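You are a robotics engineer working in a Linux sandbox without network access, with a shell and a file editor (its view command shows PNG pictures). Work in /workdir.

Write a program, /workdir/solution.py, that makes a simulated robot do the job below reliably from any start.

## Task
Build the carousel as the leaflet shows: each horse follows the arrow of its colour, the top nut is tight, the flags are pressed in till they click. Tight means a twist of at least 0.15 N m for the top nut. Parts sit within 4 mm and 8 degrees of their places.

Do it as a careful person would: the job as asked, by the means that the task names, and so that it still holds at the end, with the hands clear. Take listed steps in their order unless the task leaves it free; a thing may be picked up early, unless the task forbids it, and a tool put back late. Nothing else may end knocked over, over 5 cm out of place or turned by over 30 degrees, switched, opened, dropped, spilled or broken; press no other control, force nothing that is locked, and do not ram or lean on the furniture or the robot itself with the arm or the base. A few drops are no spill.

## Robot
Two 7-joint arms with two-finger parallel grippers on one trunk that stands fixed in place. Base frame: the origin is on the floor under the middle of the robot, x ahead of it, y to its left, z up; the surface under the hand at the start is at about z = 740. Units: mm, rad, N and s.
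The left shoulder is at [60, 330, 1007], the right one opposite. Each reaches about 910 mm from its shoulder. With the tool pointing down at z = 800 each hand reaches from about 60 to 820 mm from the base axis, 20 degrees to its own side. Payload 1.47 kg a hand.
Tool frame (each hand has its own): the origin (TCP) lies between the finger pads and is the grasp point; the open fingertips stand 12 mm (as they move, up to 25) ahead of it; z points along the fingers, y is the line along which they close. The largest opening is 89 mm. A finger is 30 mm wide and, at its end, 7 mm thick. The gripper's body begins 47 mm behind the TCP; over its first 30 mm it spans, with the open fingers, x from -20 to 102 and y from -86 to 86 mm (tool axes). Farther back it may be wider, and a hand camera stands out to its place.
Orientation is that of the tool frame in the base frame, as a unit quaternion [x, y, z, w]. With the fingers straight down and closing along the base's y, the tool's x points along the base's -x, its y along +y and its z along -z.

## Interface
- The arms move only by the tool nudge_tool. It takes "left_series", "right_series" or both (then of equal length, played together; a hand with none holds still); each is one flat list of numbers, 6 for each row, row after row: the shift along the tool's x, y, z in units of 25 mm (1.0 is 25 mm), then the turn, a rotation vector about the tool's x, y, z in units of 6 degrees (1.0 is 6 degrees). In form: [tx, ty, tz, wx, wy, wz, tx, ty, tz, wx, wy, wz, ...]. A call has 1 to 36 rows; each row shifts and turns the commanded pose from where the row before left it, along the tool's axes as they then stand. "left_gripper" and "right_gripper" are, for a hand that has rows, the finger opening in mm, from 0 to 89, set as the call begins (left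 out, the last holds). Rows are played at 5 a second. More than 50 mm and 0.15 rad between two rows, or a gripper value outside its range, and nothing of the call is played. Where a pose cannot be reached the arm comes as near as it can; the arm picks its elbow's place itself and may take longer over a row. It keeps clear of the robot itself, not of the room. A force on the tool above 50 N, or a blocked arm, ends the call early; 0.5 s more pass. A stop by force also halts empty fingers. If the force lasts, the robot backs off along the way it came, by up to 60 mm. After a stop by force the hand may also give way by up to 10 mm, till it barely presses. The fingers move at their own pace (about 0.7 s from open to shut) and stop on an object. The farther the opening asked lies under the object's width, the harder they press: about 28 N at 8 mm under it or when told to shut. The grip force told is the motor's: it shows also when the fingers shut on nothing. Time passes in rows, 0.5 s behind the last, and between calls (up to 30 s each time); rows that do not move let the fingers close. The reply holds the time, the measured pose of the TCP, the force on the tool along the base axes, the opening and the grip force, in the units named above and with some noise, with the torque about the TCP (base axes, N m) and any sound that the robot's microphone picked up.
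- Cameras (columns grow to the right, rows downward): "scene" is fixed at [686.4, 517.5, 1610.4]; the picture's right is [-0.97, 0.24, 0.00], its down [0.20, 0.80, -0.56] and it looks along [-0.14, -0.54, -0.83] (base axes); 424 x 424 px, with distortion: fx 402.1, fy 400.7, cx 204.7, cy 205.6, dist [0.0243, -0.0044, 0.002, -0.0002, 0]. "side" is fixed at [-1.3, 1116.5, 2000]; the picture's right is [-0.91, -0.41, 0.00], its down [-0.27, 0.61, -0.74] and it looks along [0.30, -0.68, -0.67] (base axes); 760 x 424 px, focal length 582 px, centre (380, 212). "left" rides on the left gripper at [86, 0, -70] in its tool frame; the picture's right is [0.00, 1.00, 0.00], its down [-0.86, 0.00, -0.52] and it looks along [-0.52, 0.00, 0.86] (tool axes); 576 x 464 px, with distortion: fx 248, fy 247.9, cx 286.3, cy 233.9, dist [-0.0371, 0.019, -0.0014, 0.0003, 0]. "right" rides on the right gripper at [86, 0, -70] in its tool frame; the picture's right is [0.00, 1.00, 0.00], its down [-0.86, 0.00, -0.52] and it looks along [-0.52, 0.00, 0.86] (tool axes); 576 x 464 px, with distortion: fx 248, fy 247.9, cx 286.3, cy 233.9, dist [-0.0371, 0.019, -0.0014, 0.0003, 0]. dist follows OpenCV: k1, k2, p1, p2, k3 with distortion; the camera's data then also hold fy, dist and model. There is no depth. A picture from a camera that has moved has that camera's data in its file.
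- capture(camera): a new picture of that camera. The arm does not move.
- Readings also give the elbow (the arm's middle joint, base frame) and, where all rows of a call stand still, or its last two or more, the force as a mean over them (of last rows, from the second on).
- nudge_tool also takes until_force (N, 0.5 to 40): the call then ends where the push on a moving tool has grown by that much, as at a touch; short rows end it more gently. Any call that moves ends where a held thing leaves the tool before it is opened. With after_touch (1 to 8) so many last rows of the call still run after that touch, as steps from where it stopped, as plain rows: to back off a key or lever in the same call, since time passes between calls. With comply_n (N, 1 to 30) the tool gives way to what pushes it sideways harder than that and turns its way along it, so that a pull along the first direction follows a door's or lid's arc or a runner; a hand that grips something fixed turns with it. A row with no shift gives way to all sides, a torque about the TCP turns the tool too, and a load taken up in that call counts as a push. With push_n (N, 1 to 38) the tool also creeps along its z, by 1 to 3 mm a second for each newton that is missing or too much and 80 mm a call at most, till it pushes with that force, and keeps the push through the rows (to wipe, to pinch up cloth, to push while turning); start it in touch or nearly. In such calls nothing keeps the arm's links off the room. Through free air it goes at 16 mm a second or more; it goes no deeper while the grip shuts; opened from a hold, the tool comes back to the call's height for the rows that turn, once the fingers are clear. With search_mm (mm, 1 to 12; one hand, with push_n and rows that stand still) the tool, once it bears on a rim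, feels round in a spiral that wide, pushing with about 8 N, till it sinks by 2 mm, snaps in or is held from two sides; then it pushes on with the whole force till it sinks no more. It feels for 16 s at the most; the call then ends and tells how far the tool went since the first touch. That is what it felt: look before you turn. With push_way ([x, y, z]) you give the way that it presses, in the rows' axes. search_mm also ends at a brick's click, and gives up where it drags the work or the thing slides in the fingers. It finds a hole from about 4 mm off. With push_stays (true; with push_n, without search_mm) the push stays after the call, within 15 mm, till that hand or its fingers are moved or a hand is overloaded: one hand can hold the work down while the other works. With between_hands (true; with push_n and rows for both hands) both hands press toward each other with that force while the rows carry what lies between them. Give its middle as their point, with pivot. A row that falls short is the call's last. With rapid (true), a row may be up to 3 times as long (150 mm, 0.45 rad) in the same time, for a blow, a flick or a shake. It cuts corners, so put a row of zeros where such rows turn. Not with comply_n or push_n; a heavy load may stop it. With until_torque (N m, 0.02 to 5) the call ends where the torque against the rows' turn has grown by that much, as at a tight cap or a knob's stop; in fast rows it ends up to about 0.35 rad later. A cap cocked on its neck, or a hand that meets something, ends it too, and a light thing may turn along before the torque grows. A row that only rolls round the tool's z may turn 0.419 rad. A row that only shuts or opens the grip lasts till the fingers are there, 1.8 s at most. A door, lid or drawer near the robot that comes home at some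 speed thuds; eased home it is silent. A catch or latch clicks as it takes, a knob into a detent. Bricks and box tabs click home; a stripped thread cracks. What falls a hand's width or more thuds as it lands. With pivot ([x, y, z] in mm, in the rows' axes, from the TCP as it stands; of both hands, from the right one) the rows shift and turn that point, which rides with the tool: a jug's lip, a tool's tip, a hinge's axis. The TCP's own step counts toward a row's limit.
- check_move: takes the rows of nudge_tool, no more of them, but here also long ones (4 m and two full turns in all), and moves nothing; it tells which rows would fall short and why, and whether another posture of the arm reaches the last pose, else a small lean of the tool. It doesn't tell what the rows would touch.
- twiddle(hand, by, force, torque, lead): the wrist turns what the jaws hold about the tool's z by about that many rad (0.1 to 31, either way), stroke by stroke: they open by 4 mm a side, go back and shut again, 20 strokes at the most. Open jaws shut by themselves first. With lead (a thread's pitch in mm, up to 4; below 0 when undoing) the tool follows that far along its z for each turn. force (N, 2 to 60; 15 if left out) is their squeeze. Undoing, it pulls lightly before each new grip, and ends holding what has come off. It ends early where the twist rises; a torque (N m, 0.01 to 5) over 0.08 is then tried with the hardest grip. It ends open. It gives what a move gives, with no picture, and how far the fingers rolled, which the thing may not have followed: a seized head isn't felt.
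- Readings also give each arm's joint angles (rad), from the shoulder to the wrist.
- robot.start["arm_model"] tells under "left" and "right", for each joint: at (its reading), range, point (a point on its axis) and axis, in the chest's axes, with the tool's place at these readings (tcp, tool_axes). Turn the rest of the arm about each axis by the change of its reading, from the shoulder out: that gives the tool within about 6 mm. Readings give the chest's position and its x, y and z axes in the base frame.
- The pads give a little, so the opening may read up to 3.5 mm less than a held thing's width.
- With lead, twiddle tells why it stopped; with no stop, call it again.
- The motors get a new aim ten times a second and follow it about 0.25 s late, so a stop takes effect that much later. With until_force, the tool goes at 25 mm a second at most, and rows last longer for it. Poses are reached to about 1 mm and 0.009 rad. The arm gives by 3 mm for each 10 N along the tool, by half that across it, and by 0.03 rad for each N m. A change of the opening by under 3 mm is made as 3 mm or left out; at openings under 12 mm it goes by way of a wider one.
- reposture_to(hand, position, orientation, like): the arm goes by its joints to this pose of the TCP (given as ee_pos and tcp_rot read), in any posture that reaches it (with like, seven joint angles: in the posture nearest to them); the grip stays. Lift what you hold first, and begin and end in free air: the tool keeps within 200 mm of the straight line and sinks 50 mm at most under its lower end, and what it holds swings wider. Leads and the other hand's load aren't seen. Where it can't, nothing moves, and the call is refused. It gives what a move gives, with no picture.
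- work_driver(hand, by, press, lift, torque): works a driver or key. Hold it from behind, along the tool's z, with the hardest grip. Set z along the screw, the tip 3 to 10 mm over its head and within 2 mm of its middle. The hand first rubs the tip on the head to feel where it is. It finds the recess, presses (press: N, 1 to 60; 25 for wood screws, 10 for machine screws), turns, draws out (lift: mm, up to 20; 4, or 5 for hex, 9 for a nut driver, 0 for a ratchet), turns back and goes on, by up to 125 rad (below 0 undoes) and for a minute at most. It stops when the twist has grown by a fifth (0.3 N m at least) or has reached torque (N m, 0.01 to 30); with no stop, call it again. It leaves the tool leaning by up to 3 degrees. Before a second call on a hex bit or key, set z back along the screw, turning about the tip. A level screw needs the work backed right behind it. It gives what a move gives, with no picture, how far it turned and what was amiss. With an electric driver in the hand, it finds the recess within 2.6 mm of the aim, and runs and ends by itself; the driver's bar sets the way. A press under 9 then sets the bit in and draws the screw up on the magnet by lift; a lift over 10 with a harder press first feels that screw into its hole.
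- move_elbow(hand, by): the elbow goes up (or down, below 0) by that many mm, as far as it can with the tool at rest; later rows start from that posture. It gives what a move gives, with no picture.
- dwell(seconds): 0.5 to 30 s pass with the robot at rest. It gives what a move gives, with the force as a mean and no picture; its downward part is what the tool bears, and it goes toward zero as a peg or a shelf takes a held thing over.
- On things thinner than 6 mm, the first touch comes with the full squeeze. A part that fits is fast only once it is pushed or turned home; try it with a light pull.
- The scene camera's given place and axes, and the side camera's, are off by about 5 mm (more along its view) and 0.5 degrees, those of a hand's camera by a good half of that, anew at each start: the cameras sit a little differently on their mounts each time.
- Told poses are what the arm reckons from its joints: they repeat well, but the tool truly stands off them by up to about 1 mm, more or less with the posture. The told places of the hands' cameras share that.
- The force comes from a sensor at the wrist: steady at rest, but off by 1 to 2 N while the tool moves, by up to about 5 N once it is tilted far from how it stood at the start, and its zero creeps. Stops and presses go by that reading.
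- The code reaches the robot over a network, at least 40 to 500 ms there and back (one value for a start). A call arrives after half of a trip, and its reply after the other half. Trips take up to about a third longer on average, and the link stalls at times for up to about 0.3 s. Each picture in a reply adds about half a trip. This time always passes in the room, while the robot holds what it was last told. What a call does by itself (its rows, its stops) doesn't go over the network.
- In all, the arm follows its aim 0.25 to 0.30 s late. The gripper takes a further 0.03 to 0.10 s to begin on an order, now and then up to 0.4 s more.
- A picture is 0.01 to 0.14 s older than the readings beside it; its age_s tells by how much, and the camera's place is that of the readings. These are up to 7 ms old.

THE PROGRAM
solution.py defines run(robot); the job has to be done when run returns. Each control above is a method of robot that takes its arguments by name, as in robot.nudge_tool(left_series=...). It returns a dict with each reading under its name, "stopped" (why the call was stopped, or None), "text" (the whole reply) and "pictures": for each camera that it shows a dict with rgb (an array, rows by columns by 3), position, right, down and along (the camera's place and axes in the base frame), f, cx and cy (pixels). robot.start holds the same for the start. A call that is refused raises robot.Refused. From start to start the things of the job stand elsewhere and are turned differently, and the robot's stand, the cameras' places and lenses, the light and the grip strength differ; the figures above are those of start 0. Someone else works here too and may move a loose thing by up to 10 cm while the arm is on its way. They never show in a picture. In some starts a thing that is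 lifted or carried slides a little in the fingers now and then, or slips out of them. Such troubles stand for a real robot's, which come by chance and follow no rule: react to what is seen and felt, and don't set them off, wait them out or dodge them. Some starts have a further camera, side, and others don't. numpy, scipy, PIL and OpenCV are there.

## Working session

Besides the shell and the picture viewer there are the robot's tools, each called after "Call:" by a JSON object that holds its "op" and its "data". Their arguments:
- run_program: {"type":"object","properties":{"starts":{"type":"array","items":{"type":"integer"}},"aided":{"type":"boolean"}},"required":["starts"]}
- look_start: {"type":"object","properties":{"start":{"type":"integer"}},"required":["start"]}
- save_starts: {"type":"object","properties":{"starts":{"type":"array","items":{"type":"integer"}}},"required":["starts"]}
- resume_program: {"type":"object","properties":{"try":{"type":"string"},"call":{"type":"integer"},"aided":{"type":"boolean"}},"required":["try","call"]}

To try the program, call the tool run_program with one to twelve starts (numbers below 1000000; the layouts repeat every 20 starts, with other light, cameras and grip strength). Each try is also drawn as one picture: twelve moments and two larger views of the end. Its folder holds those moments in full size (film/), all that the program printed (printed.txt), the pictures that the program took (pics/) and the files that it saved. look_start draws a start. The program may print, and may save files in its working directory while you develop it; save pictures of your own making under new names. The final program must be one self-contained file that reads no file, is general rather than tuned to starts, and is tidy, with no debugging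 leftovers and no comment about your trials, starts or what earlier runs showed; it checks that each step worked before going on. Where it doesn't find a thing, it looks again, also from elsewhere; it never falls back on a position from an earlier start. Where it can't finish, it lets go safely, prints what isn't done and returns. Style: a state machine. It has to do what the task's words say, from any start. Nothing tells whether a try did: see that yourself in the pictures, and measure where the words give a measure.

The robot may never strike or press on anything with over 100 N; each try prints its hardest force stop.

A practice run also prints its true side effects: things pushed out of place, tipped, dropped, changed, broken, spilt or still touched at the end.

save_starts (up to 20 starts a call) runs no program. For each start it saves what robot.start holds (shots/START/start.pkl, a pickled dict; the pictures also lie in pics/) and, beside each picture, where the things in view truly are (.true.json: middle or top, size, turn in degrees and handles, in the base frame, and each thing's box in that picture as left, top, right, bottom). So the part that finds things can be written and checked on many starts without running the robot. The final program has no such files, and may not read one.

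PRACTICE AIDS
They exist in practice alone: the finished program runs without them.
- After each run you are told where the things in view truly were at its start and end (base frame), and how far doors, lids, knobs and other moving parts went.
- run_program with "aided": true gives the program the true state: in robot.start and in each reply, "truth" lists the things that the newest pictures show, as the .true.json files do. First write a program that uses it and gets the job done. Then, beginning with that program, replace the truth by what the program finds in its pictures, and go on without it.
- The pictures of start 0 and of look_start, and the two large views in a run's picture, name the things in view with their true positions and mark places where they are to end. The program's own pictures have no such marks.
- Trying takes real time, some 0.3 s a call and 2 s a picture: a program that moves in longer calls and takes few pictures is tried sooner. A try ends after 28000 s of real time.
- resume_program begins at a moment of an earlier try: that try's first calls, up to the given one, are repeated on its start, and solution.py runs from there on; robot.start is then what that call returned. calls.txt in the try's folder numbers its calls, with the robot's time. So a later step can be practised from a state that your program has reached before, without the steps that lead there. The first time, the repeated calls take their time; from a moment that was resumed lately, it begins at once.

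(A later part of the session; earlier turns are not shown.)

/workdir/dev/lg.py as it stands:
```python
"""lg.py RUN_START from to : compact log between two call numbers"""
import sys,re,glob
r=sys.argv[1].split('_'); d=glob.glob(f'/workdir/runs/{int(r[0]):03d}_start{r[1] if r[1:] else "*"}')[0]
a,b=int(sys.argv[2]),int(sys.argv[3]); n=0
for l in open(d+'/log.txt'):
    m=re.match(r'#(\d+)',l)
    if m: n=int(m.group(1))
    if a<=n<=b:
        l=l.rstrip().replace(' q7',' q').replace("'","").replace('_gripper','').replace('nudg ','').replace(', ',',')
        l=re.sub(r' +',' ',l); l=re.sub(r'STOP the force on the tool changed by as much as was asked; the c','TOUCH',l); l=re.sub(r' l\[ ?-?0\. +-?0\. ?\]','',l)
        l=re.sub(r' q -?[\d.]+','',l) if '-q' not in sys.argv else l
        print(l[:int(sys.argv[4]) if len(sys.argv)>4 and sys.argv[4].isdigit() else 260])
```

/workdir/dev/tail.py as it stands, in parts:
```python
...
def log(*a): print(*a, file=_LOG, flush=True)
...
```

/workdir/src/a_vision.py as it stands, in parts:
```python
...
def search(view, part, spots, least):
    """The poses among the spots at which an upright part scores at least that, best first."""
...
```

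Call:
{"op": "run_program", "data": {"starts": [0,4,6,7,8,9,10,11], "aided": true}}

```text
start 0: the program ran to its end; ended at 1079 s after 482 calls; force stops 0; side effects: none; picture: runs/018_start0/film.png
truly, at the start (base frame, mm): striped column middle [578.0, -305.0, 793.0], turned -90.0 degrees; pink horse middle [483.0, 335.0, 800.0], turned -90.0 degrees; white horse middle [568.0, 255.0, 800.0], turned -90.0 degrees; teal horse middle [483.0, 255.0, 800.0], turned -90.0 degrees; pink horse middle [483.0, 175.0, 800.0], turned -90.0 degrees; white horse middle [568.0, 335.0, 800.0], turned -90.0 degrees; teal horse middle [568.0, 175.0, 800.0], turned -90.0 degrees; canopy disc middle [663.0, -185.0, 772.0], turned -90.0 degrees; striped roof middle [503.0, -165.0, 770.0], turned -90.0 degrees; top nut middle [488.0, -290.0, 766.0], turned 90.0 degrees; flag peg middle [658.0, 343.0, 774.0], turned -90.0 degrees; flag peg middle [658.0, 301.0, 774.0], turned -90.0 degrees; flag peg middle [658.0, 259.0, 774.0], turned -90.0 degrees; flag peg middle [658.0, 217.0, 774.0], turned -90.0 degrees; flag peg middle [658.0, 175.0, 774.0], turned -90.0 degrees; flag peg middle [658.0, 133.0, 774.0], turned -90.0 degrees
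truly, at the end (base frame, mm): striped column middle [596.0, 13.0, 812.0], turned -102.0 degrees; pink horse middle [544.0, 25.0, 804.0], turned -102.0 degrees; white horse middle [560.0, -26.0, 804.0], turned -42.0 degrees; teal horse middle [580.0, 64.0, 804.0], turned -162.0 degrees; pink horse middle [648.0, 3.0, 804.0], turned 78.0 degrees; white horse middle [631.0, 53.0, 804.0], turned 138.0 degrees; teal horse middle [612.0, -37.0, 804.0], turned 18.0 degrees; canopy disc middle [596.0, 14.0, 867.0], turned -102.0 degrees; striped roof middle [596.0, 13.0, 885.0], turned -102.0 degrees; top nut middle [596.0, 14.0, 923.0], turned 156.0 degrees; flag peg middle [533.0, 21.0, 879.0], turned -99.0 degrees; flag peg middle [576.0, 68.0, 879.0], turned -98.0 degrees; flag peg middle [638.0, 55.0, 879.0], turned -99.0 degrees; flag peg middle [657.0, -6.0, 879.0], turned -102.0 degrees; flag peg middle [614.0, -53.0, 879.0], turned -105.0 degrees; flag peg middle [551.0, -40.0, 879.0], turned -104.0 degrees
The carousel is built.
calls 482 real 2095 sim 1079.0

start 4: the program ran to its end; ended at 1083 s after 442 calls; force stops 0; side effects: none; picture: runs/018_start4/film.png
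truly, at the start (base frame, mm): striped column middle [578.0, -305.0, 793.0], turned -90.0 degrees; pink horse middle [483.0, 335.0, 800.0], turned -90.0 degrees; white horse middle [568.0, 255.0, 800.0], turned -90.0 degrees; teal horse middle [483.0, 255.0, 800.0], turned -90.0 degrees; pink horse middle [483.0, 175.0, 800.0], turned -90.0 degrees; white horse middle [568.0, 335.0, 800.0], turned -90.0 degrees; teal horse middle [568.0, 175.0, 800.0], turned -90.0 degrees; canopy disc middle [663.0, -185.0, 772.0], turned -90.0 degrees; striped roof middle [503.0, -165.0, 770.0], turned -90.0 degrees; top nut middle [488.0, -290.0, 766.0], turned 90.0 degrees; flag peg middle [658.0, 343.0, 774.0], turned -90.0 degrees; flag peg middle [658.0, 301.0, 774.0], turned -90.0 degrees; flag peg middle [658.0, 259.0, 774.0], turned -90.0 degrees; flag peg middle [658.0, 217.0, 774.0], turned -90.0 degrees; flag peg middle [658.0, 175.0, 774.0], turned -90.0 degrees; flag peg middle [658.0, 133.0, 774.0], turned -90.0 degrees
truly, at the end (base frame, mm): striped column middle [592.0, 12.0, 812.0], turned -97.0 degrees; pink horse middle [540.0, 17.0, 804.0], turned -98.0 degrees; white horse middle [561.0, -31.0, 804.0], turned -37.0 degrees; teal horse middle [572.0, 60.0, 804.0], turned -157.0 degrees; pink horse middle [645.0, 4.0, 804.0], turned 83.0 degrees; white horse middle [625.0, 53.0, 804.0], turned 142.0 degrees; teal horse middle [613.0, -38.0, 804.0], turned 23.0 degrees; canopy disc middle [593.0, 11.0, 867.0], turned -98.0 degrees; striped roof middle [593.0, 11.0, 885.0], turned -98.0 degrees; top nut middle [592.0, 11.0, 923.0], turned 168.0 degrees; flag peg middle [529.0, 13.0, 879.0], turned -96.0 degrees; flag peg middle [568.0, 64.0, 879.0],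 turned -97.0 degrees; flag peg middle [632.0, 55.0, 879.0], turned -96.0 degrees; flag peg middle [655.0, -5.0, 879.0], turned -96.0 degrees; flag peg middle [616.0, -55.0, 879.0], turned -97.0 degrees; flag peg middle [552.0, -46.0, 879.0], turned -100.0 degrees
The carousel is built.
calls 442 real 1969 sim 1083.2

start 6: the program ran to its end; ended at 1019 s after 437 calls; force stops 0; side effects: none; picture: runs/018_start6/film.png
truly, at the start (base frame, mm): striped column middle [578.0, -305.0, 793.0], turned -90.0 degrees; pink horse middle [483.0, 335.0, 800.0], turned -90.0 degrees; white horse middle [568.0, 255.0, 800.0], turned -90.0 degrees; teal horse middle [483.0, 255.0, 800.0], turned -90.0 degrees; pink horse middle [483.0, 175.0, 800.0], turned -90.0 degrees; white horse middle [568.0, 335.0, 800.0], turned -90.0 degrees; teal horse middle [568.0, 175.0, 800.0], turned -90.0 degrees; canopy disc middle [663.0, -185.0, 772.0], turned -90.0 degrees; striped roof middle [503.0, -165.0, 770.0], turned -90.0 degrees; top nut middle [488.0, -290.0, 766.0], turned 90.0 degrees; flag peg middle [658.0, 343.0, 774.0], turned -90.0 degrees; flag peg middle [658.0, 301.0, 774.0], turned -90.0 degrees; flag peg middle [658.0, 259.0, 774.0], turned -90.0 degrees; flag peg middle [658.0, 217.0, 774.0], turned -90.0 degrees; flag peg middle [658.0, 175.0, 774.0], turned -90.0 degrees; flag peg middle [658.0, 133.0, 774.0], turned -90.0 degrees
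truly, at the end (base frame, mm): striped column middle [598.0, 16.0, 812.0], turned -92.0 degrees; pink horse middle [545.0, 19.0, 804.0], turned -93.0 degrees; white horse middle [569.0, -29.0, 804.0], turned -33.0 degrees; teal horse middle [574.0, 63.0, 804.0], turned -153.0 degrees; pink horse middle [651.0, 12.0, 804.0], turned 87.0 degrees; white horse middle [627.0, 60.0, 804.0], turned 147.0 degrees; teal horse middle [622.0, -32.0, 804.0], turned 27.0 degrees; canopy disc middle [598.0, 16.0, 867.0], turned -93.0 degrees; striped roof middle [598.0, 15.0, 885.0], turned -93.0 degrees; top nut middle [598.0, 16.0, 923.0], turned 163.0 degrees; flag peg middle [533.0, 12.0, 879.0], turned -95.0 degrees; flag peg middle [569.0, 66.0, 879.0], turned -90.0 degrees; flag peg middle [633.0, 62.0, 879.0], turned -90.0 degrees; flag peg middle [662.0, 5.0, 879.0], turned -90.0 degrees; flag peg middle [626.0, -49.0, 879.0], turned -96.0 degrees; flag peg middle [562.0, -45.0, 879.0], turned -96.0 degrees
The carousel is built.
calls 437 real 1899 sim 1018.5

start 7: the program ran to its end; ended at 313 s after 135 calls; force stops 0; side effects: none; picture: runs/018_start7/film.png
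truly, at the start (base frame, mm): striped column middle [578.0, -305.0, 793.0], turned -90.0 degrees; pink horse middle [483.0, 335.0, 800.0], turned -90.0 degrees; white horse middle [568.0, 255.0, 800.0], turned -90.0 degrees; teal horse middle [483.0, 255.0, 800.0], turned -90.0 degrees; pink horse middle [483.0, 175.0, 800.0], turned -90.0 degrees; white horse middle [568.0, 335.0, 800.0], turned -90.0 degrees; teal horse middle [568.0, 175.0, 800.0], turned -90.0 degrees; canopy disc middle [663.0, -185.0, 772.0], turned -90.0 degrees; striped roof middle [503.0, -165.0, 770.0], turned -90.0 degrees; top nut middle [488.0, -290.0, 766.0], turned 90.0 degrees; flag peg middle [658.0, 343.0, 774.0], turned -90.0 degrees; flag peg middle [658.0, 301.0, 774.0], turned -90.0 degrees; flag peg middle [658.0, 259.0, 774.0], turned -90.0 degrees; flag peg middle [658.0, 217.0, 774.0], turned -90.0 degrees; flag peg middle [658.0, 175.0, 774.0], turned -90.0 degrees; flag peg middle [658.0, 133.0, 774.0], turned -90.0 degrees
truly, at the end (base frame, mm): striped column middle [597.0, 21.0, 812.0], turned -91.0 degrees; pink horse middle [483.0, 335.0, 800.0], turned -90.0 degrees; white horse middle [571.0, -26.0, 804.0], turned -30.0 degrees; teal horse middle [483.0, 255.0, 800.0], turned -90.0 degrees; pink horse middle [651.0, 20.0, 804.0], turned 90.0 degrees; white horse middle [562.0, 267.0, 786.0], turned -96.0 degrees; teal horse middle [624.0, -26.0, 804.0], turned 30.0 degrees; canopy disc middle [663.0, -185.0, 772.0], turned -90.0 degrees; striped roof middle [503.0, -165.0, 770.0], turned -90.0 degrees; top nut middle [488.0, -290.0, 766.0], turned 90.0 degrees; flag peg middle [658.0, 343.0, 774.0], turned -90.0 degrees; flag peg middle [658.0, 301.0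, 774.0], turned -90.0 degrees; flag peg middle [658.0, 259.0, 774.0], turned -90.0 degrees; flag peg middle [658.0, 217.0, 774.0], turned -90.0 degrees; flag peg middle [658.0, 175.0, 774.0], turned -90.0 degrees; flag peg middle [658.0, 133.0, 774.0], turned -90.0 degrees
Stopped: the white horse is lost
Not done: white horse, teal horse, pink horse, canopy disc, roof, top nut, flag, flag, flag, flag, flag, flag
calls 135 real 475 sim 313.2

start 8: the program ran to its end; ended at 666 s after 302 calls; force stops 0; side effects: none; picture: runs/018_start8/film.png
truly, at the start (base frame, mm): striped column middle [578.0, -305.0, 793.0], turned -90.0 degrees; pink horse middle [483.0, 335.0, 800.0], turned -90.0 degrees; white horse middle [568.0, 255.0, 800.0], turned -90.0 degrees; teal horse middle [483.0, 255.0, 800.0], turned -90.0 degrees; pink horse middle [483.0, 175.0, 800.0], turned -90.0 degrees; white horse middle [568.0, 335.0, 800.0], turned -90.0 degrees; teal horse middle [568.0, 175.0, 800.0], turned -90.0 degrees; canopy disc middle [663.0, -185.0, 772.0], turned -90.0 degrees; striped roof middle [503.0, -165.0, 770.0], turned -90.0 degrees; top nut middle [488.0, -290.0, 766.0], turned 90.0 degrees; flag peg middle [658.0, 343.0, 774.0], turned -90.0 degrees; flag peg middle [658.0, 301.0, 774.0], turned -90.0 degrees; flag peg middle [658.0, 259.0, 774.0], turned -90.0 degrees; flag peg middle [658.0, 217.0, 774.0], turned -90.0 degrees; flag peg middle [658.0, 175.0, 774.0], turned -90.0 degrees; flag peg middle [658.0, 133.0, 774.0], turned -90.0 degrees
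truly, at the end (base frame, mm): striped column middle [587.0, 4.0, 812.0], turned -103.0 degrees; pink horse middle [535.0, 16.0, 804.0], turned -105.0 degrees; white horse middle [550.0, -35.0, 804.0], turned -45.0 degrees; teal horse middle [573.0, 54.0, 804.0], turned -165.0 degrees; pink horse middle [638.0, -10.0, 804.0], turned 75.0 degrees; white horse middle [624.0, 41.0, 804.0], turned 135.0 degrees; teal horse middle [601.0, -48.0, 804.0], turned 15.0 degrees; canopy disc middle [587.0, 2.0, 867.0], turned -105.0 degrees; striped roof middle [587.0, 2.0, 885.0], turned -105.0 degrees; top nut middle [587.0, 3.0, 923.0], turned -92.0 degrees; flag peg middle [658.0, 344.0, 774.0], turned -90.0 degrees; flag peg middle [658.0, 302.0, 774.0], turned -90.0 degrees; flag peg middle [658.0, 260.0, 774.0], turned -90.0 degrees; flag peg middle [658.0, 218.0, 774.0], turned -90.0 degrees; flag peg middle [658.0, 176.0, 774.0], turned -90.0 degrees; flag peg middle [658.0, 134.0, 774.0], turned -90.0 degrees
Stopped: the top nut is lost
Not done: top nut, flag, flag, flag, flag, flag, flag
calls 302 real 1324 sim 666.4

start 9: the program ran to its end; ended at 238 s after 108 calls; force stops 0; side effects: none; picture: runs/018_start9/film.png
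truly, at the start (base frame, mm): striped column middle [578.0, -305.0, 793.0], turned -90.0 degrees; pink horse middle [483.0, 335.0, 800.0], turned -90.0 degrees; white horse middle [568.0, 255.0, 800.0], turned -90.0 degrees; teal horse middle [483.0, 255.0, 800.0], turned -90.0 degrees; pink horse middle [483.0, 175.0, 800.0], turned -90.0 degrees; white horse middle [568.0, 335.0, 800.0], turned -90.0 degrees; teal horse middle [568.0, 175.0, 800.0], turned -90.0 degrees; canopy disc middle [663.0, -185.0, 772.0], turned -90.0 degrees; striped roof middle [503.0, -165.0, 770.0], turned -90.0 degrees; top nut middle [488.0, -290.0, 766.0], turned 90.0 degrees; flag peg middle [658.0, 343.0, 774.0], turned -90.0 degrees; flag peg middle [658.0, 301.0, 774.0], turned -90.0 degrees; flag peg middle [658.0, 259.0, 774.0], turned -90.0 degrees; flag peg middle [658.0, 217.0, 774.0], turned -90.0 degrees; flag peg middle [658.0, 175.0, 774.0], turned -90.0 degrees; flag peg middle [658.0, 133.0, 774.0], turned -90.0 degrees
truly, at the end (base frame, mm): striped column middle [599.0, 19.0, 812.0], turned -89.0 degrees; pink horse middle [483.0, 335.0, 800.0], turned -90.0 degrees; white horse middle [573.0, -27.0, 804.0], turned -30.0 degrees; teal horse middle [483.0, 255.0, 800.0], turned -90.0 degrees; pink horse middle [563.0, 112.0, 800.0], turned -11.0 degrees; white horse middle [568.0, 335.0, 800.0], turned -90.0 degrees; teal horse middle [627.0, -26.0, 804.0], turned 31.0 degrees; canopy disc middle [663.0, -185.0, 772.0], turned -90.0 degrees; striped roof middle [503.0, -165.0, 770.0], turned -90.0 degrees; top nut middle [488.0, -290.0, 766.0], turned 90.0 degrees; flag peg middle [658.0, 343.0, 774.0], turned -90.0 degrees; flag peg middle [658.0, 301.0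, 774.0], turned -90.0 degrees; flag peg middle [658.0, 259.0, 774.0], turned -90.0 degrees; flag peg middle [658.0, 217.0, 774.0], turned -90.0 degrees; flag peg middle [658.0, 175.0, 774.0], turned -90.0 degrees; flag peg middle [658.0, 133.0, 774.0], turned -90.0 degrees
Stopped: the pink horse is lost
Not done: pink horse, white horse, teal horse, pink horse, canopy disc, roof, top nut, flag, flag, flag, flag, flag, flag
calls 108 real 385 sim 238.4

start 10: the program ran to its end; ended at 694 s after 344 calls; force stops 0; side effects: none; picture: runs/018_start10/film.png
truly, at the start (base frame, mm): striped column middle [578.0, -305.0, 793.0], turned -90.0 degrees; pink horse middle [483.0, 335.0, 800.0], turned -90.0 degrees; white horse middle [568.0, 255.0, 800.0], turned -90.0 degrees; teal horse middle [483.0, 255.0, 800.0], turned -90.0 degrees; pink horse middle [483.0, 175.0, 800.0], turned -90.0 degrees; white horse middle [568.0, 335.0, 800.0], turned -90.0 degrees; teal horse middle [568.0, 175.0, 800.0], turned -90.0 degrees; canopy disc middle [663.0, -185.0, 772.0], turned -90.0 degrees; striped roof middle [503.0, -165.0, 770.0], turned -90.0 degrees; top nut middle [488.0, -290.0, 766.0], turned 90.0 degrees; flag peg middle [658.0, 343.0, 774.0], turned -90.0 degrees; flag peg middle [658.0, 301.0, 774.0], turned -90.0 degrees; flag peg middle [658.0, 259.0, 774.0], turned -90.0 degrees; flag peg middle [658.0, 217.0, 774.0], turned -90.0 degrees; flag peg middle [658.0, 175.0, 774.0], turned -90.0 degrees; flag peg middle [658.0, 133.0, 774.0], turned -90.0 degrees
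truly, at the end (base frame, mm): striped column middle [603.0, 18.0, 812.0], turned -88.0 degrees; pink horse middle [551.0, 16.0, 804.0], turned -88.0 degrees; white horse middle [578.0, -29.0, 804.0], turned -28.0 degrees; teal horse middle [576.0, 63.0, 804.0], turned -148.0 degrees; pink horse middle [656.0, 19.0, 804.0], turned 92.0 degrees; white horse middle [629.0, 64.0, 804.0], turned 151.0 degrees; teal horse middle [632.0, -28.0, 804.0], turned 32.0 degrees; canopy disc middle [604.0, 18.0, 867.0], turned -88.0 degrees; striped roof middle [603.0, 17.0, 885.0], turned -88.0 degrees; top nut middle [603.0, 18.0, 923.0], turned -75.0 degrees; flag peg middle [658.0, 343.0, 774.0], turned -90.0 degrees; flag peg middle [658.0, 301.0, 774.0], turned -90.0 degrees; flag peg middle [658.0, 259.0, 774.0], turned -90.0 degrees; flag peg middle [658.0, 217.0, 774.0], turned -90.0 degrees; flag peg middle [657.0, 175.0, 774.0], turned -92.0 degrees; flag peg middle [573.0, -46.0, 879.0], turned -91.0 degrees
Stopped: the flag cannot be brought to its place
Not done: flag, flag, flag, flag, flag
calls 344 real 1347 sim 694.3

start 11: the program ran to its end; ended at 909 s after 459 calls; force stops 0; side effects: none; picture: runs/018_start11/film.png
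truly, at the start (base frame, mm): striped column middle [578.0, -305.0, 793.0], turned -90.0 degrees; pink horse middle [483.0, 335.0, 800.0], turned -90.0 degrees; white horse middle [568.0, 255.0, 800.0], turned -90.0 degrees; teal horse middle [483.0, 255.0, 800.0], turned -90.0 degrees; pink horse middle [483.0, 175.0, 800.0], turned -90.0 degrees; white horse middle [568.0, 335.0, 800.0], turned -90.0 degrees; teal horse middle [568.0, 175.0, 800.0], turned -90.0 degrees; canopy disc middle [663.0, -185.0, 772.0], turned -90.0 degrees; striped roof middle [503.0, -165.0, 770.0], turned -90.0 degrees; top nut middle [488.0, -290.0, 766.0], turned 90.0 degrees; flag peg middle [658.0, 343.0, 774.0], turned -90.0 degrees; flag peg middle [658.0, 301.0, 774.0], turned -90.0 degrees; flag peg middle [658.0, 259.0, 774.0], turned -90.0 degrees; flag peg middle [658.0, 217.0, 774.0], turned -90.0 degrees; flag peg middle [658.0, 175.0, 774.0], turned -90.0 degrees; flag peg middle [658.0, 133.0, 774.0], turned -90.0 degrees
truly, at the end (base frame, mm): striped column middle [605.0, 23.0, 812.0], turned -88.0 degrees; pink horse middle [552.0, 21.0, 804.0], turned -87.0 degrees; white horse middle [580.0, -24.0, 804.0], turned -27.0 degrees; teal horse middle [577.0, 68.0, 804.0], turned -148.0 degrees; pink horse middle [658.0, 24.0, 804.0], turned 93.0 degrees; white horse middle [630.0, 69.0, 804.0], turned 152.0 degrees; teal horse middle [633.0, -22.0, 804.0], turned 32.0 degrees; canopy disc middle [605.0, 24.0, 867.0], turned -89.0 degrees; striped roof middle [606.0, 23.0, 885.0], turned -89.0 degrees; top nut middle [605.0, 23.0, 923.0], turned -178.0 degrees; flag peg middle [541.0, 15.0, 879.0], turned -90.0 degrees; flag peg middle [572.0, 71.0, 879.0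], turned -85.0 degrees; flag peg middle [636.0, 73.0, 879.0], turned -85.0 degrees; flag peg middle [669.0, 18.0, 879.0], turned -90.0 degrees; flag peg middle [638.0, -38.0, 879.0], turned -91.0 degrees; flag peg middle [574.0, -40.0, 879.0], turned -89.0 degrees
The carousel is built.
calls 459 real 1891 sim 908.8
```

```bash
cd /workdir && python3 dev/lg.py 18_7 124 140 170; echo; python3 dev/lg.py 18_9 96 110 170; echo; python3 dev/lg.py 18_10 330 344 170; grep -c MOVED runs/018*/log.txt
```

```text
#124 PIC left
 T white horse [568.0,335.0,800.0] -90.0 0
 climb white horse 0.73 [565.87 334.35 749.44] y-84.6 d [-1.8 0. 0. ]
 fit white horse 20 [566.98 334.63 749.44] y-88.4 d [1.11 0.27 0. ]
== GRASP after #124 white horse 12
#125 297.5 l n1 {left: 20.0} [567.6,334.6,894.6] b-178.7 [-0.2 0.1] F [0.0,0.4,-0.3] Mz -0.02 op 20.1
#126 300.3 l n10 {until_force: 6} [567.1,334.8,848.2] b-178.7 [-0.2 0.1] F [0.0,0.3,0.3] Mz -0.01 op 20.1
#127 PIC left
 T white horse [568.0,335.0,800.0] -90.0 0
 climb white horse 0.69 [565.85 334.63 749.44] y-88.4 d [-1.13 0. 0. ]
 fit white horse 12 [566.28 334.84 749.44] y-88.4 d [0.43 0.21 0. ]
#128 302.6 l n2 {left: 0.0} [567.1,334.7,848.5] b-178.2 [-0.2 0.1] F [0.1,0.2,0.3] Mz -0.01 op 6.0
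#129 304.1 l n4 [567.1,335.2,880.8] b-178.2 [-0.2 -0. ] F [0.0,0.0,-0.4] Mz -0.02 op 6.0
== CARRY after #129 white horse 12
#130 306.0 l n3 [566.8,335.5,984.3] b-178.1 [-0.2 0.1] F [0.6,0.0,0.0] Mz -0.02 op 6.0
#131 307.9 l n17 [578.4,282.6,984.2] b157.6 [-0.2 -0.2] F [0.7,0.5,-0.3] Mz -0.01 op 0.0 STOP the held thing left the tool; the commanded pose is now the [heard: thud]
== RECOVER after #131 white horse 12
#132 308.9 l n1 [578.3,282.4,1000.9] b157.6 [-0.1 -0.1] F [0.2,0.0,0.2] Mz -0.01 op 0.0
#133 PIC left
 T white horse [562.0,267.0,786.0] -96.0 81
#134 310.7 l n2 {left: 12.0} [578.3,282.4,1000.6] b157.6 [-0.1 -0.1] F [0.2,0.1,0.0] Mz -0.01 op 12.0
#135 313.2 repo l n0 [400.2,299.8,1000.7] b89.9 [-0.2 0.1] F [0.2,-0.1,0.0] Mz -0.01 op 12.0

#96 219.9 l n3 {left: 20.0} [482.7,175.5,895.2] b179.9 [ 0.1 -0.1] F [0.2,0.0,0.6] Mz 0.01 op 20.1
#97 PIC left
 T pink horse [483.0,175.0,800.0] -90.0 0
 climb pink horse 0.67 [482.87 174.96 750.16] y-84.6 d [-0.37 -0.68 0. ]
 fit pink horse 16 [482.92 175.5 750.16] y-89.1 d [0.05 0.55 0. ]
== GRASP after #97 pink horse 13
#98 221.6 l n1 {left: 20.0} [482.3,175.2,895.5] b-179.1 [-0. -0.] F [-0.2,0.2,0.8] Mz 0.01 op 20.1
#99 224.2 l n10 {until_force: 6} [482.6,175.2,849.6] b-179.1 [-0. -0.] F [0.1,0.1,0.9] Mz 0.02 op 20.1
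#100 PIC left
 T pink horse [483.0,175.0,800.0] -90.0 0
 climb pink horse 0.62 [482.62 175.74 750.16] y-89.1 d [-0.3 0.24 0. ]
 fit pink horse 15 [482.85 175.27 750.16] y-89.1 d [ 0.23 -0.47 0. ]
#101 225.8 l n2 {left: 0.0} [482.6,175.2,849.3] b-179.1 [-0. -0.] F [0.0,0.4,0.8] Mz 0.02 op 5.9
#102 227.2 l n4 [482.3,175.4,881.5] b-179.1 [-0. -0.] F [0.1,0.4,0.6] Mz 0.01 op 5.9
== CARRY after #102 pink horse 13
#103 228.8 l n3 [481.8,175.4,984.8] b-179.1 [ 0.1 -0.1] F [0.0,0.2,0.4] Mz 0.0 op 5.9
#104 232.1 l n24 [582.8,98.1,985.9] b-82.8 [ 0.2 -0.1] F [-0.4,-0.1,0.8] Mz 0.02 op 0.0 STOP the held thing left the tool; the commanded pose is now the
== RECOVER after #104 pink horse 13
#105 233.0 l n1 [582.2,98.1,999.6] b-82.9 [ 0.2 -0.1] F [0.1,-0.2,0.3] Mz 0.01 op 0.0
#106 PIC left
 T pink horse [563.0,112.0,800.0] -11.0 0
#107 234.4 l n2 {left: 12.0} [582.2,98.1,999.8] b-82.9 [ 0.2 -0.1] F [-0.1,0.0,0.9] Mz 0.01 op 12.1
#108 238.4 repo l n0 [399.3,299.7,1000.2] b90.0 [ 0.1 -0.1] F [0.0,0.2,0.7] Mz 0.01 op 12.1

#330 669.0 l n12 {left: 18.0} [658.9,174.2,838.8] b86.6 [0.1 0.1] F [0.1,0.7,0.5] Mz 0.04 op 18.0
#331 671.4 l n9 {until_force: 6} [658.6,174.1,797.4] b86.6 [0.1 0.1] F [-0.2,0.5,0.2] Mz 0.03 op 18.0
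#332 PIC left
 T flag peg [658.0,217.0,774.0] -90.0 0
 T flag peg [658.0,175.0,774.0] -90.0 0
 climb flag 0.87 [658.71 182.68 753.43] y-93.5 d [-0.98 1.53 0. ]
 fit flag 29 [658.98 182.65 753.43] y-93.5 d [ 0.27 -0.03 -0. ]
#333 672.6 l n1 [657.5,176.1,797.1] b86.6 [0.1 0.1] F [-0.2,0.6,0.0] Mz 0.03 op 18.0
#334 674.0 l n2 {left: 0.0} [657.5,176.0,797.2] b86.6 [0.1 0.1] F [-0.2,0.6,0.1] Mz 0.03 op 4.4
#335 675.4 l n4 [658.2,176.5,829.3] b86.6 [0.1 0.1] F [0.1,0.8,0.2] Mz 0.03 op 4.4
== CARRY after #335 flag 5
#336 677.1 l n4 [657.5,176.7,960.7] b86.6 [0.1 0.1] F [-0.1,0.4,0.7] Mz 0.04 op 4.4
#337 680.2 l n8 [660.8,-15.3,958.8] b90.2 [-0.3 -0. ] F [0.1,0.6,0.4] Mz 0.03 op 4.4 [left hand out of reach,approached as far as the arm can: row 7 (row 7: the arm is st
#338 681.3 l n2 [618.6,9.6,997.0] b90.3 [-0.3 -0. ] F [0.4,0.7,0.6] Mz 0.02 op 4.4
#339 683.5 l n6 [657.3,175.0,997.2] b86.9 [0.1 0.2] F [0.5,0.7,0.4] Mz 0.02 op 4.4
#340 685.0 l n4 [658.1,174.7,858.3] b86.9 [-0.1 0.2] F [-0.5,0.6,0.7] Mz 0.02 op 4.4
#341 688.1 l n12 {until_force: 3.5} [656.8,175.3,797.5] b86.9 [0.1 0.1] F [0.2,2.0,1.0] Mz 0.02 op 4.4
#342 690.1 l n2 {left: 16.4} [657.5,174.8,797.0] b86.9 [0.1 0.1] F [0.1,0.7,0.3] Mz 0.03 op 16.0
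#343 691.9 l n6 [657.8,174.5,997.5] b86.9 [0.1 0.1] F [0.1,1.0,-0.3] Mz 0.03 op 16.0
#344 694.3 repo l n0 [398.9,300.6,997.1] b90.0 [-0. 0.2] F [0.1,0.8,0.3] Mz 0.03 op 16.0
runs/018_start0/log.txt:0
runs/018_start10/log.txt:0
runs/018_start11/log.txt:0
runs/018_start4/log.txt:0
runs/018_start6/log.txt:0
runs/018_start7/log.txt:0
runs/018_start8/log.txt:0
runs/018_start9/log.txt:0
```

```bash
cd /workdir && python3 dev/lg.py 18_8 226 302 150 | grep -v " T \|n16\|n17\|39.0"
```

```text
#226 499.0 r n5 [487.6,-290.1,978.8] b89.8 [-0.1 -0.1] F [-0.1,-0.1,0.2] Mz -0.01 op 24.8
#227 501.9 r n9 [598.9,-37.7,977.5] b89.8 [-0.2 0. ] F [-0.2,0.1,0.2] Mz -0.01 op 24.8
#228 PIC right
 locate canopy disc 138 (first 138 max 141) [599.08 18.32 855.81] y-0.3 d [ 0.14 0.1 -0. ] True
 measure_grip top nut 54 (first 54 max 54) [598.64 -37.44 948.84] y-0.0 l[-0.36 0.02] d [-0.34 -0.22 0.04] grip [ 0.26 -0.34 28.66] sw [ 0.02 -0.19]
== AIM after #228 top nut 7
#229 506.8 r n12 {until_force: 3.5} [600.2,18.0,960.4] b89.8 [-0.2 0. ] F [-0.2,0.0,0.3] Mz 0.0 op 24.8
#230 PIC right
 locate canopy disc 132 (first 132 max 133) [598.76 18.39 855.81] y-0.3 d [-0.32 0.07 0. ] True
 measure_grip top nut 45 (first 45 max 45) [600.02 18.27 931.78] y-0.0 l[-0.18 -0.06] d [0.08 0.01 0.05] grip [ 0.27 -0.26 28.62] sw [-0.06 -0.02]
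== INSERT after #230 top nut 7
#231 510.2 r n2 {until_force: 3.5} [600.1,17.9,951.3] b89.8 [-0.2 0. ] F [-0.3,0.2,0.2] Mz 0.0 op 24.8
#232 511.1 r n1 [599.0,18.2,951.5] b89.8 [-0.2 0. ] F [-0.3,0.0,0.3] Mz 0.01 op 24.8
#233 512.7 r n3 {until_force: 3.5} [599.1,19.4,943.2] b89.9 [-0.1 -0.2] F [-1.0,2.3,1.0] Mz 0.0 op 24.8 TOUCH
== TIGHTEN after #233 top nut 7
#234 514.0 l n2 {left: 6.0} [399.7,301.9,1000.9] b89.8 [-0.2 0. ] F [1.1,-0.4,0.1] Mz -0.01 op 5.9
#235 520.3 repo l n0 [494.6,201.0,921.8] b-60.1 [-27.1 47.2] F [0.9,-0.1,-0.1] Mz -0.06 op 5.9
#236 522.2 l n6 [534.9,131.5,801.3] b-59.9 [-26.9 47.4] F [0.9,0.0,0.1] Mz -0.07 op 5.9
#237 524.6 l n8 {until_force: 4} [554.2,97.3,801.0] b-60.1 [-27.1 47.2] F [0.9,0.0,-0.2] Mz -0.07 op 5.9
#238 526.9 l n9 {until_force: 3} [554.0,97.0,789.7] b-59.9 [-27. 47.3] F [0.9,-0.1,0.4] Mz -0.06 op 5.9 TOUCH
#239 529.6 l n10 {push_n: 15,push_stays: True} [554.2,96.9,789.6] b-60.3 [-27.1 47.2] F [-4.3,3.0,15.3] Mz 0.11 op 5.9
#240 532.6 r n11 {until_torque: 0.18} [599.1,17.4,942.6] b-127.4 [-0.2 0.2] F [-0.7,-2.4,0.2] Mz 0.0 op 24.8
#242 537.6 r n15 [599.0,18.3,942.5] b-170.9 [-0.2 -0.2] F [-0.2,-0.1,0.6] Mz 0.01 op 39.3
#243 538.7 r n1 [599.0,16.7,941.6] b-171.1 [-0.1 -0.2] F [-0.4,0.1,0.7] Mz 0.01 op 39.3
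#244 540.8 r n2 {right: 0.0} [598.6,17.5,941.9] b-170.9 [-0. 0.1] F [-0.7,2.6,1.9] Mz 0.01 op 24.8
#247 550.6 r n15 [598.7,16.3,939.1] b-170.9 [-0.2 -0. ] F [0.0,-0.2,0.6] Mz 0.01 op 38.9
#248 551.5 r n1 [597.8,15.4,939.3] b-171.3 [-0.2 -0. ] F [0.0,-0.1,0.5] Mz -0.01 op 38.9
#249 552.9 r n2 {right: 0.0} [598.3,15.8,939.6] b-171.2 [-0.2 -0. ] F [-0.1,1.9,0.7] Mz 0.0 op 24.8
#252 562.4 r n15 [598.5,14.8,937.0] b-170.9 [-0.1 0.2] F [-0.2,-0.1,0.4] Mz 0.0 op 38.9
#253 563.3 r n1 [597.8,13.0,937.8] b-171.2 [-0.2 0.2] F [-0.3,-0.1,0.5] Mz 0.0 op 38.9
#254 564.9 r n2 {right: 0.0} [597.2,14.1,937.7] b-171.1 [-0.1 0.2] F [-0.4,2.7,0.2] Mz 0.0 op 24.4
#257 574.5 r n15 [598.2,12.7,936.4] b-171.2 [-0.1 0.2] F [-0.1,-0.1,0.4] Mz -0.01 op 38.9
#258 575.4 r n1 [596.5,11.0,936.6] b-171.3 [-0.1 0.3] F [-0.2,-0.1,0.5] Mz -0.01 op 38.9
#259 576.7 r n2 {right: 0.0} [596.1,12.0,936.8] b-171.3 [-0.1 0.2] F [0.5,2.5,0.6] Mz -0.01 op 24.1
#262 586.3 r n15 [596.6,10.7,934.5] b-170.2 [-0.1 0.1] F [-0.2,-0.1,0.1] Mz 0.0 op 39.3
#263 587.2 r n1 [595.4,7.2,934.8] b-170.5 [-0.1 0.1] F [-0.3,0.0,0.6] Mz -0.01 op 39.3
#264 588.6 r n2 {right: 0.0} [594.3,8.9,934.7] b-170.4 [-0.1 -0.1] F [0.1,3.0,0.3] Mz 0.0 op 24.4
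#267 599.2 r n15 [595.0,7.4,933.8] b-171.3 [-0.2 -0. ] F [0.1,-0.1,0.5] Mz 0.0 op 39.3
#268 600.1 r n1 [592.1,5.5,933.3] b-171.3 [-0.2 -0. ] F [0.1,0.1,-0.1] Mz 0.0 op 39.3
#269 601.4 r n2 {right: 0.0} [592.1,6.2,933.7] b-171.2 [-0.3 -0.1] F [0.4,2.7,0.4] Mz 0.01 op 24.8
#272 610.8 r n15 [592.7,4.8,932.1] b-170.9 [ 0. -0.1] F [-0.4,-0.2,0.3] Mz 0.0 op 38.3
#273 611.7 r n1 [590.4,3.2,932.5] b-171.2 [ 0. -0.1] F [0.0,0.3,0.3] Mz 0.0 op 38.3
#274 613.2 r n2 {right: 0.0} [590.1,4.1,932.7] b-171.1 [ 0. -0.2] F [0.2,2.5,0.2] Mz 0.02 op 24.4
#277 621.8 r n13 [589.6,2.8,932.0] b-168.6 [-0.1 0.1] F [-0.4,-0.3,0.5] Mz 0.0 op 38.9
#278 622.8 r n1 [589.0,3.5,935.0] b-168.9 [-0.1 0.2] F [-0.1,0.0,0.5] Mz 0.0 op 38.9
#279 624.1 r n2 {right: 0.0} [589.3,3.1,935.2] b-168.9 [-0.1 0.2] F [-1.3,-2.3,0.5] Mz -0.03 op 24.8
#280 626.8 r n21 {until_torque: 0.25} [588.1,2.8,935.0] b153.9 [-0.1 0.1] F [-0.6,-1.7,0.4] Mz -0.04 op 24.8 STOP the torque grew by the amount asked;
#282 629.5 r n3 [588.5,3.2,934.9] b-154.9 [-0.1 0.1] F [-0.4,0.1,0.6] Mz -0.01 op 39.3
#283 630.5 r n1 [588.3,3.2,935.0] b-155.2 [-0.1 0.1] F [-0.1,0.1,0.4] Mz -0.01 op 39.3
#284 632.4 r n2 {right: 0.0} [588.2,2.7,934.9] b-155.2 [-0.1 0.1] F [0.2,-0.7,0.4] Mz -0.01 op 24.8
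#285 633.9 r n8 {until_torque: 0.18} [588.0,2.5,934.9] b-164.7 [-0. 0.1] F [0.4,-0.5,0.2] Mz -0.03 op 24.1 STOP the torque grew by the amount asked; t
#287 636.1 r n1 [587.8,2.8,934.3] b-152.5 [-0. 0.1] F [0.3,-0.1,-0.1] Mz 0.0 op 39.3
#288 637.0 r n1 [588.2,3.0,934.9] b-152.6 [-0. 0.1] F [0.0,0.1,0.3] Mz -0.01 op 39.3
#289 638.4 l n3 [553.7,97.2,792.2] b-59.8 [-27.1 47.2] F [1.3,-0.2,-0.4] Mz -0.1 op 5.9
#290 641.3 l n11 [494.8,200.4,920.9] b-59.5 [-27.3 47.2] F [0.9,-0.2,-0.1] Mz -0.05 op 5.9
#291 647.0 repo l n0 [399.6,301.3,1000.4] b90.0 [ 0.2 -0. ] F [1.3,-0.4,0.1] Mz -0.01 op 5.9
== RELEASE after #291 top nut 7
#292 648.2 r n2 {right: 36.0} [588.3,3.1,935.0] b-152.6 [-0. 0.1] F [0.2,0.0,0.4] Mz 0.0 op 36.0
#293 649.7 r n4 [588.2,2.6,990.3] b-152.5 [-0. 0.1] F [0.1,-0.1,-0.1] Mz -0.01 op 36.0
== CHECK after #293 top nut 7
#294 PIC right
 locate canopy disc 15 (first 15 max 28) [598.76 18.39 855.81] y-0.3 d [0. 0. 0.] False
 climb top nut 0.52 [591.88 7.94 907. ] y-0.1 d [ -6.95 -10.46 0. ]
#295 653.7 r n7 [588.1,2.7,1000.0] b157.0 [0. 0.1] F [0.1,-0.4,0.2] Mz 0.0 op 36.0
#296 PIC right
 locate canopy disc 10 (first 10 max 24) [598.76 18.39 855.81] y-0.3 d [0. 0. 0.] False
 climb top nut 0.63 [588.37 7.94 907. ] y-0.1 d [-10.46 -10.46 0. ]
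#297 657.7 r n7 [588.7,2.4,1000.3] b107.2 [-0. -0.] F [-0.2,0.6,0.3] Mz -0.01 op 36.0
#298 PIC right
 locate canopy disc 10 (first 10 max 25) [598.76 18.39 855.81] y-0.3 d [0. 0. 0.] False
 climb top nut 0.72 [588.37 7.94 907. ] y-0.1 d [-10.46 -10.46 0. ]
== RECOVER after #298 top nut 7
#299 660.4 r n1 [588.9,2.3,1000.1] b107.4 [0.2 0. ] F [0.0,0.4,0.2] Mz 0.0 op 36.0
#300 PIC right
#301 662.1 r n2 {right: 48.0} [588.9,2.3,1000.1] b107.4 [0.2 0. ] F [0.0,0.3,0.1] Mz -0.01 op 47.9
#302 666.4 repo r n0 [400.3,-300.0,1000.2] b-90.0 [-0.2 -0. ] F [-0.2,0.0,0.2] Mz 0.0 op 47.9
```

```bash
cd /workdir && python3 dev/lg.py 18_9 104 104 400; cat dev/crop.py | head -20; python3 dev/crop.py 100 0 476 300 2 2 18_7:133 18_9:106
```

```text
#104 232.1 l n24 [582.8,98.1,985.9] b-82.8 [ 0.2 -0.1] F [-0.4,-0.1,0.8] Mz 0.02 op 0.0 STOP the held thing left the tool; the commanded pose is now the
== RECOVER after #104 pink horse 13
"""crop.py x0 y0 x1 y1 scale cols run_start:call ...  (pictures turned upright, pixel box in the raw picture) [-k classes]"""
exec(open('/workdir/dev/vt.py').read())
a=sys.argv[1:]; K='-k' in a
if K: a.remove('-k')
x0,y0,x1,y1=map(int,a[:4]); s=float(a[4]); ims=[]
for it in a[6:]:
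    r,ns=it.split(':')
    for n in ns.split(','):
        v,_=runview(r,int(n))
        for src in ([np.clip(v.rgb*1.15,0,255).astype(np.uint8)[...,::-1]]+([classes(v)[::-1,::-1]] if K else [])):
            im=cv2.resize(src[y0:y1,x0:x1][::-1,::-1],None,fx=s,fy=s,interpolation=cv2.INTER_CUBIC); cv2.putText(im,r+':'+n,(3,14),0,.5,(0,255,255)); ims.append(im)
sheet(ims,int(a[5]))
```

View /workdir/v/a.png

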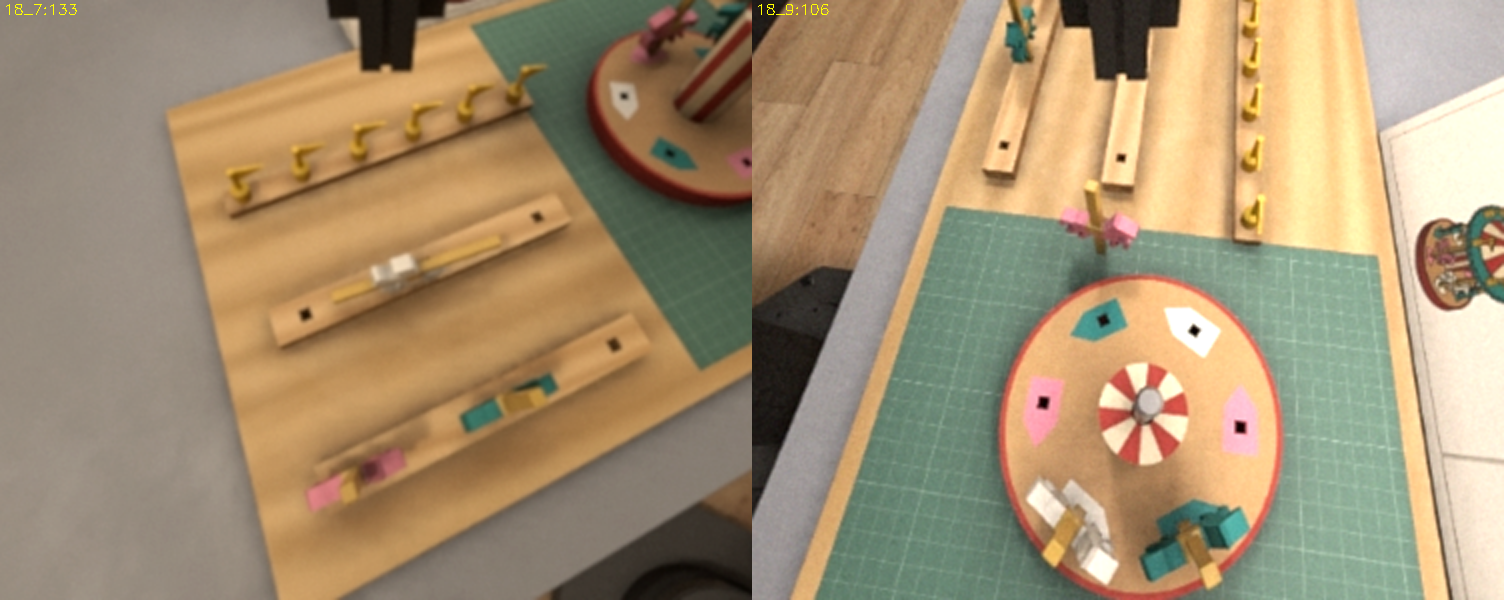

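```bash
cd /workdir && cat > dev/sm.py <<'EOF'
"""sm.py RUN : per part: inserts, searches, slides seen, weakest check"""
import sys,re,glob
for d in sorted(glob.glob(f'/workdir/runs/{int(sys.argv[1]):03d}_*'),key=lambda d:int(d.split('start')[1])):
    rows={}; st=None
    for l in open(d+'/log.txt'):
        m=re.match(r'== (\w+) after #(\d+) (.*) (\d+)$',l)
        if m:
            st=m.group(1); r=rows.setdefault(int(m.group(4)),dict(name=m.group(3),at=m.group(2),n={},s=0,z=[],c=[]))
            r['n'][st]=r['n'].get(st,0)+1
        if st is None: continue
        if 'search_mm' in l and r['name']!='flag': r['s']+=1
        m=re.search(r'measure_grip .* grip \[(.*?)\] sw \[(.*?)\]',l)
        if m: r['z'].append(float(m.group(1).split()[2]))
        m=re.search(r'climb .*? ([\d.]+) \[',l)
        if m and st=='CHECK': r['c'].append(float(m.group(1)))
    out=[]
    for k,r in rows.items():
        if not r['name'].strip(): continue
        hold=dict(column=100,disc=34.5,roof=54.5,nut=28,horse=99,flag=46)[r['name'].split()[-1]]
        f=[f"{s[:3]}{n}" for s,n in r['n'].items() if n>1 and s!='NEXT']+([f"srch{r['s']}"] if r['s'] else [])+([f"z{[round(z-hold) for z in r['z']]}"] if any(abs(z-hold)>2.5 for z in r['z']) else [])+([f"chk{r['c']}"] if r['c'] and (min(r['c'])<0.5 or len(r['c'])>1) else [])
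        if f: out.append(f"{r['name'].split()[-1]}{k}#{r['at']} "+' '.join(f))
    print(d.split('/')[-1],' | '.join(out))
EOF
python3 dev/sm.py 18; for s in 0 4 6 10 11; do echo; grep "until_torque" runs/018_start$s/log.txt | sed -E "s/.*n([0-9]+) \{'until_torque': ([0-9.]+)\} \[.*, ([0-9.]+)\] b([-0-9.]+) .* Mz ([-0-9.]+) op [0-9.]+ q7 ([-0-9.]+) (STOP)?.*/\2:z\3,q\6,M\5\7/" | tr '\n' ' '; done; grep -h "heard" runs/018*/log.txt | grep -o "heard[^']*" | sort | uniq -c
```

```text
018_start0 horse15#49 AIM2 INS2 srch2 | horse14#81 AIM2 INS2 srch1 | horse13#112 z[0, 3] | horse11#153 AIM2 INS2 srch1 z[0, 0, 6, 7, 5] | flag5#363 z[1, 7, 1, 0]
018_start4 
018_start6 flag4#340 z[1, 0, 3, 1]
018_start7 horse15#50 z[6, 8, 8]
018_start8 nut7#217 chk[0.52, 0.63, 0.72]
018_start9 horse15#49 srch1
018_start10 nut7#220 chk[0.77, 0.81]
018_start11 horse13#88 z[6, 6] | horse11#128 AIM2 INS2 srch1

0.18:z943.3,q2.663,M0.02 0.18:z940.5,q2.555,M0.02 0.18:z938.6,q2.548,M0.02 0.18:z937.4,q2.548,M0.03 0.18:z936.1,q2.552,M0.03 0.18:z934.7,q2.543,M0.02 0.18:z933.6,q2.545,M0.03 0.18:z932.5,q2.543,M0.05 0.18:z935.4,q-1.477,M-0.11STOP 0.25:z935.6,q-2.34,M-0.17STOP 0.18:z934.2,q-2.787,M-0.16STOP 
0.18:z942.1,q2.656,M0.0 0.18:z940.3,q2.559,M0.0 0.18:z938.4,q2.548,M-0.02 0.18:z936.7,q2.553,M0.01 0.18:z935.4,q2.55,M-0.01 0.18:z934.4,q2.552,M-0.04 0.18:z932.1,q2.546,M-0.01 0.18:z930.4,q2.546,M-0.07 0.18:z931.4,q-1.644,M-0.07STOP 0.25:z930.8,q-2.499,M-0.13STOP 0.18:z930.6,q-2.52,M-0.2STOP 
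0.18:z942.1,q2.656,M0.03 0.18:z940.5,q2.559,M0.02 0.18:z939.2,q2.55,M0.03 0.18:z937.7,q2.557,M-0.02 0.18:z935.6,q2.546,M0.01 0.18:z934.5,q2.552,M-0.01 0.18:z932.8,q2.552,M-0.01 0.18:z930.9,q2.55,M-0.03 0.18:z936.0,q-0.974,M-0.1STOP 0.25:z934.5,q-2.419,M-0.02STOP 0.18:z936.0,q-2.429,M-0.09STOP 
0.18:z942.7,q2.658,M0.02 0.18:z940.9,q2.56,M0.0 0.18:z939.3,q2.566,M0.03 0.18:z938.6,q2.548,M0.02 0.18:z936.2,q2.566,M0.02 0.18:z935.3,q2.548,M0.03 0.18:z933.3,q2.56,M0.04 0.18:z932.4,q1.639,M-0.03STOP 0.25:z935.6,q-2.222,M0.0STOP 0.18:z934.9,q-2.716,M0.02STOP 
0.18:z941.4,q2.656,M-0.02 0.18:z939.9,q2.557,M-0.03 0.18:z938.1,q2.55,M-0.02 0.18:z937.2,q2.545,M0.01 0.18:z935.3,q2.555,M0.01 0.18:z933.4,q2.548,M0.0 0.18:z932.3,q2.552,M0.01 0.18:z930.2,q2.543,M0.01 0.18:z930.9,q-1.396,M-0.2STOP 0.25:z933.6,q-2.738,M-0.05STOP 0.18:z934.0,q-2.782,M-0.15STOP      25 heard: snap
      1 heard: thud
```

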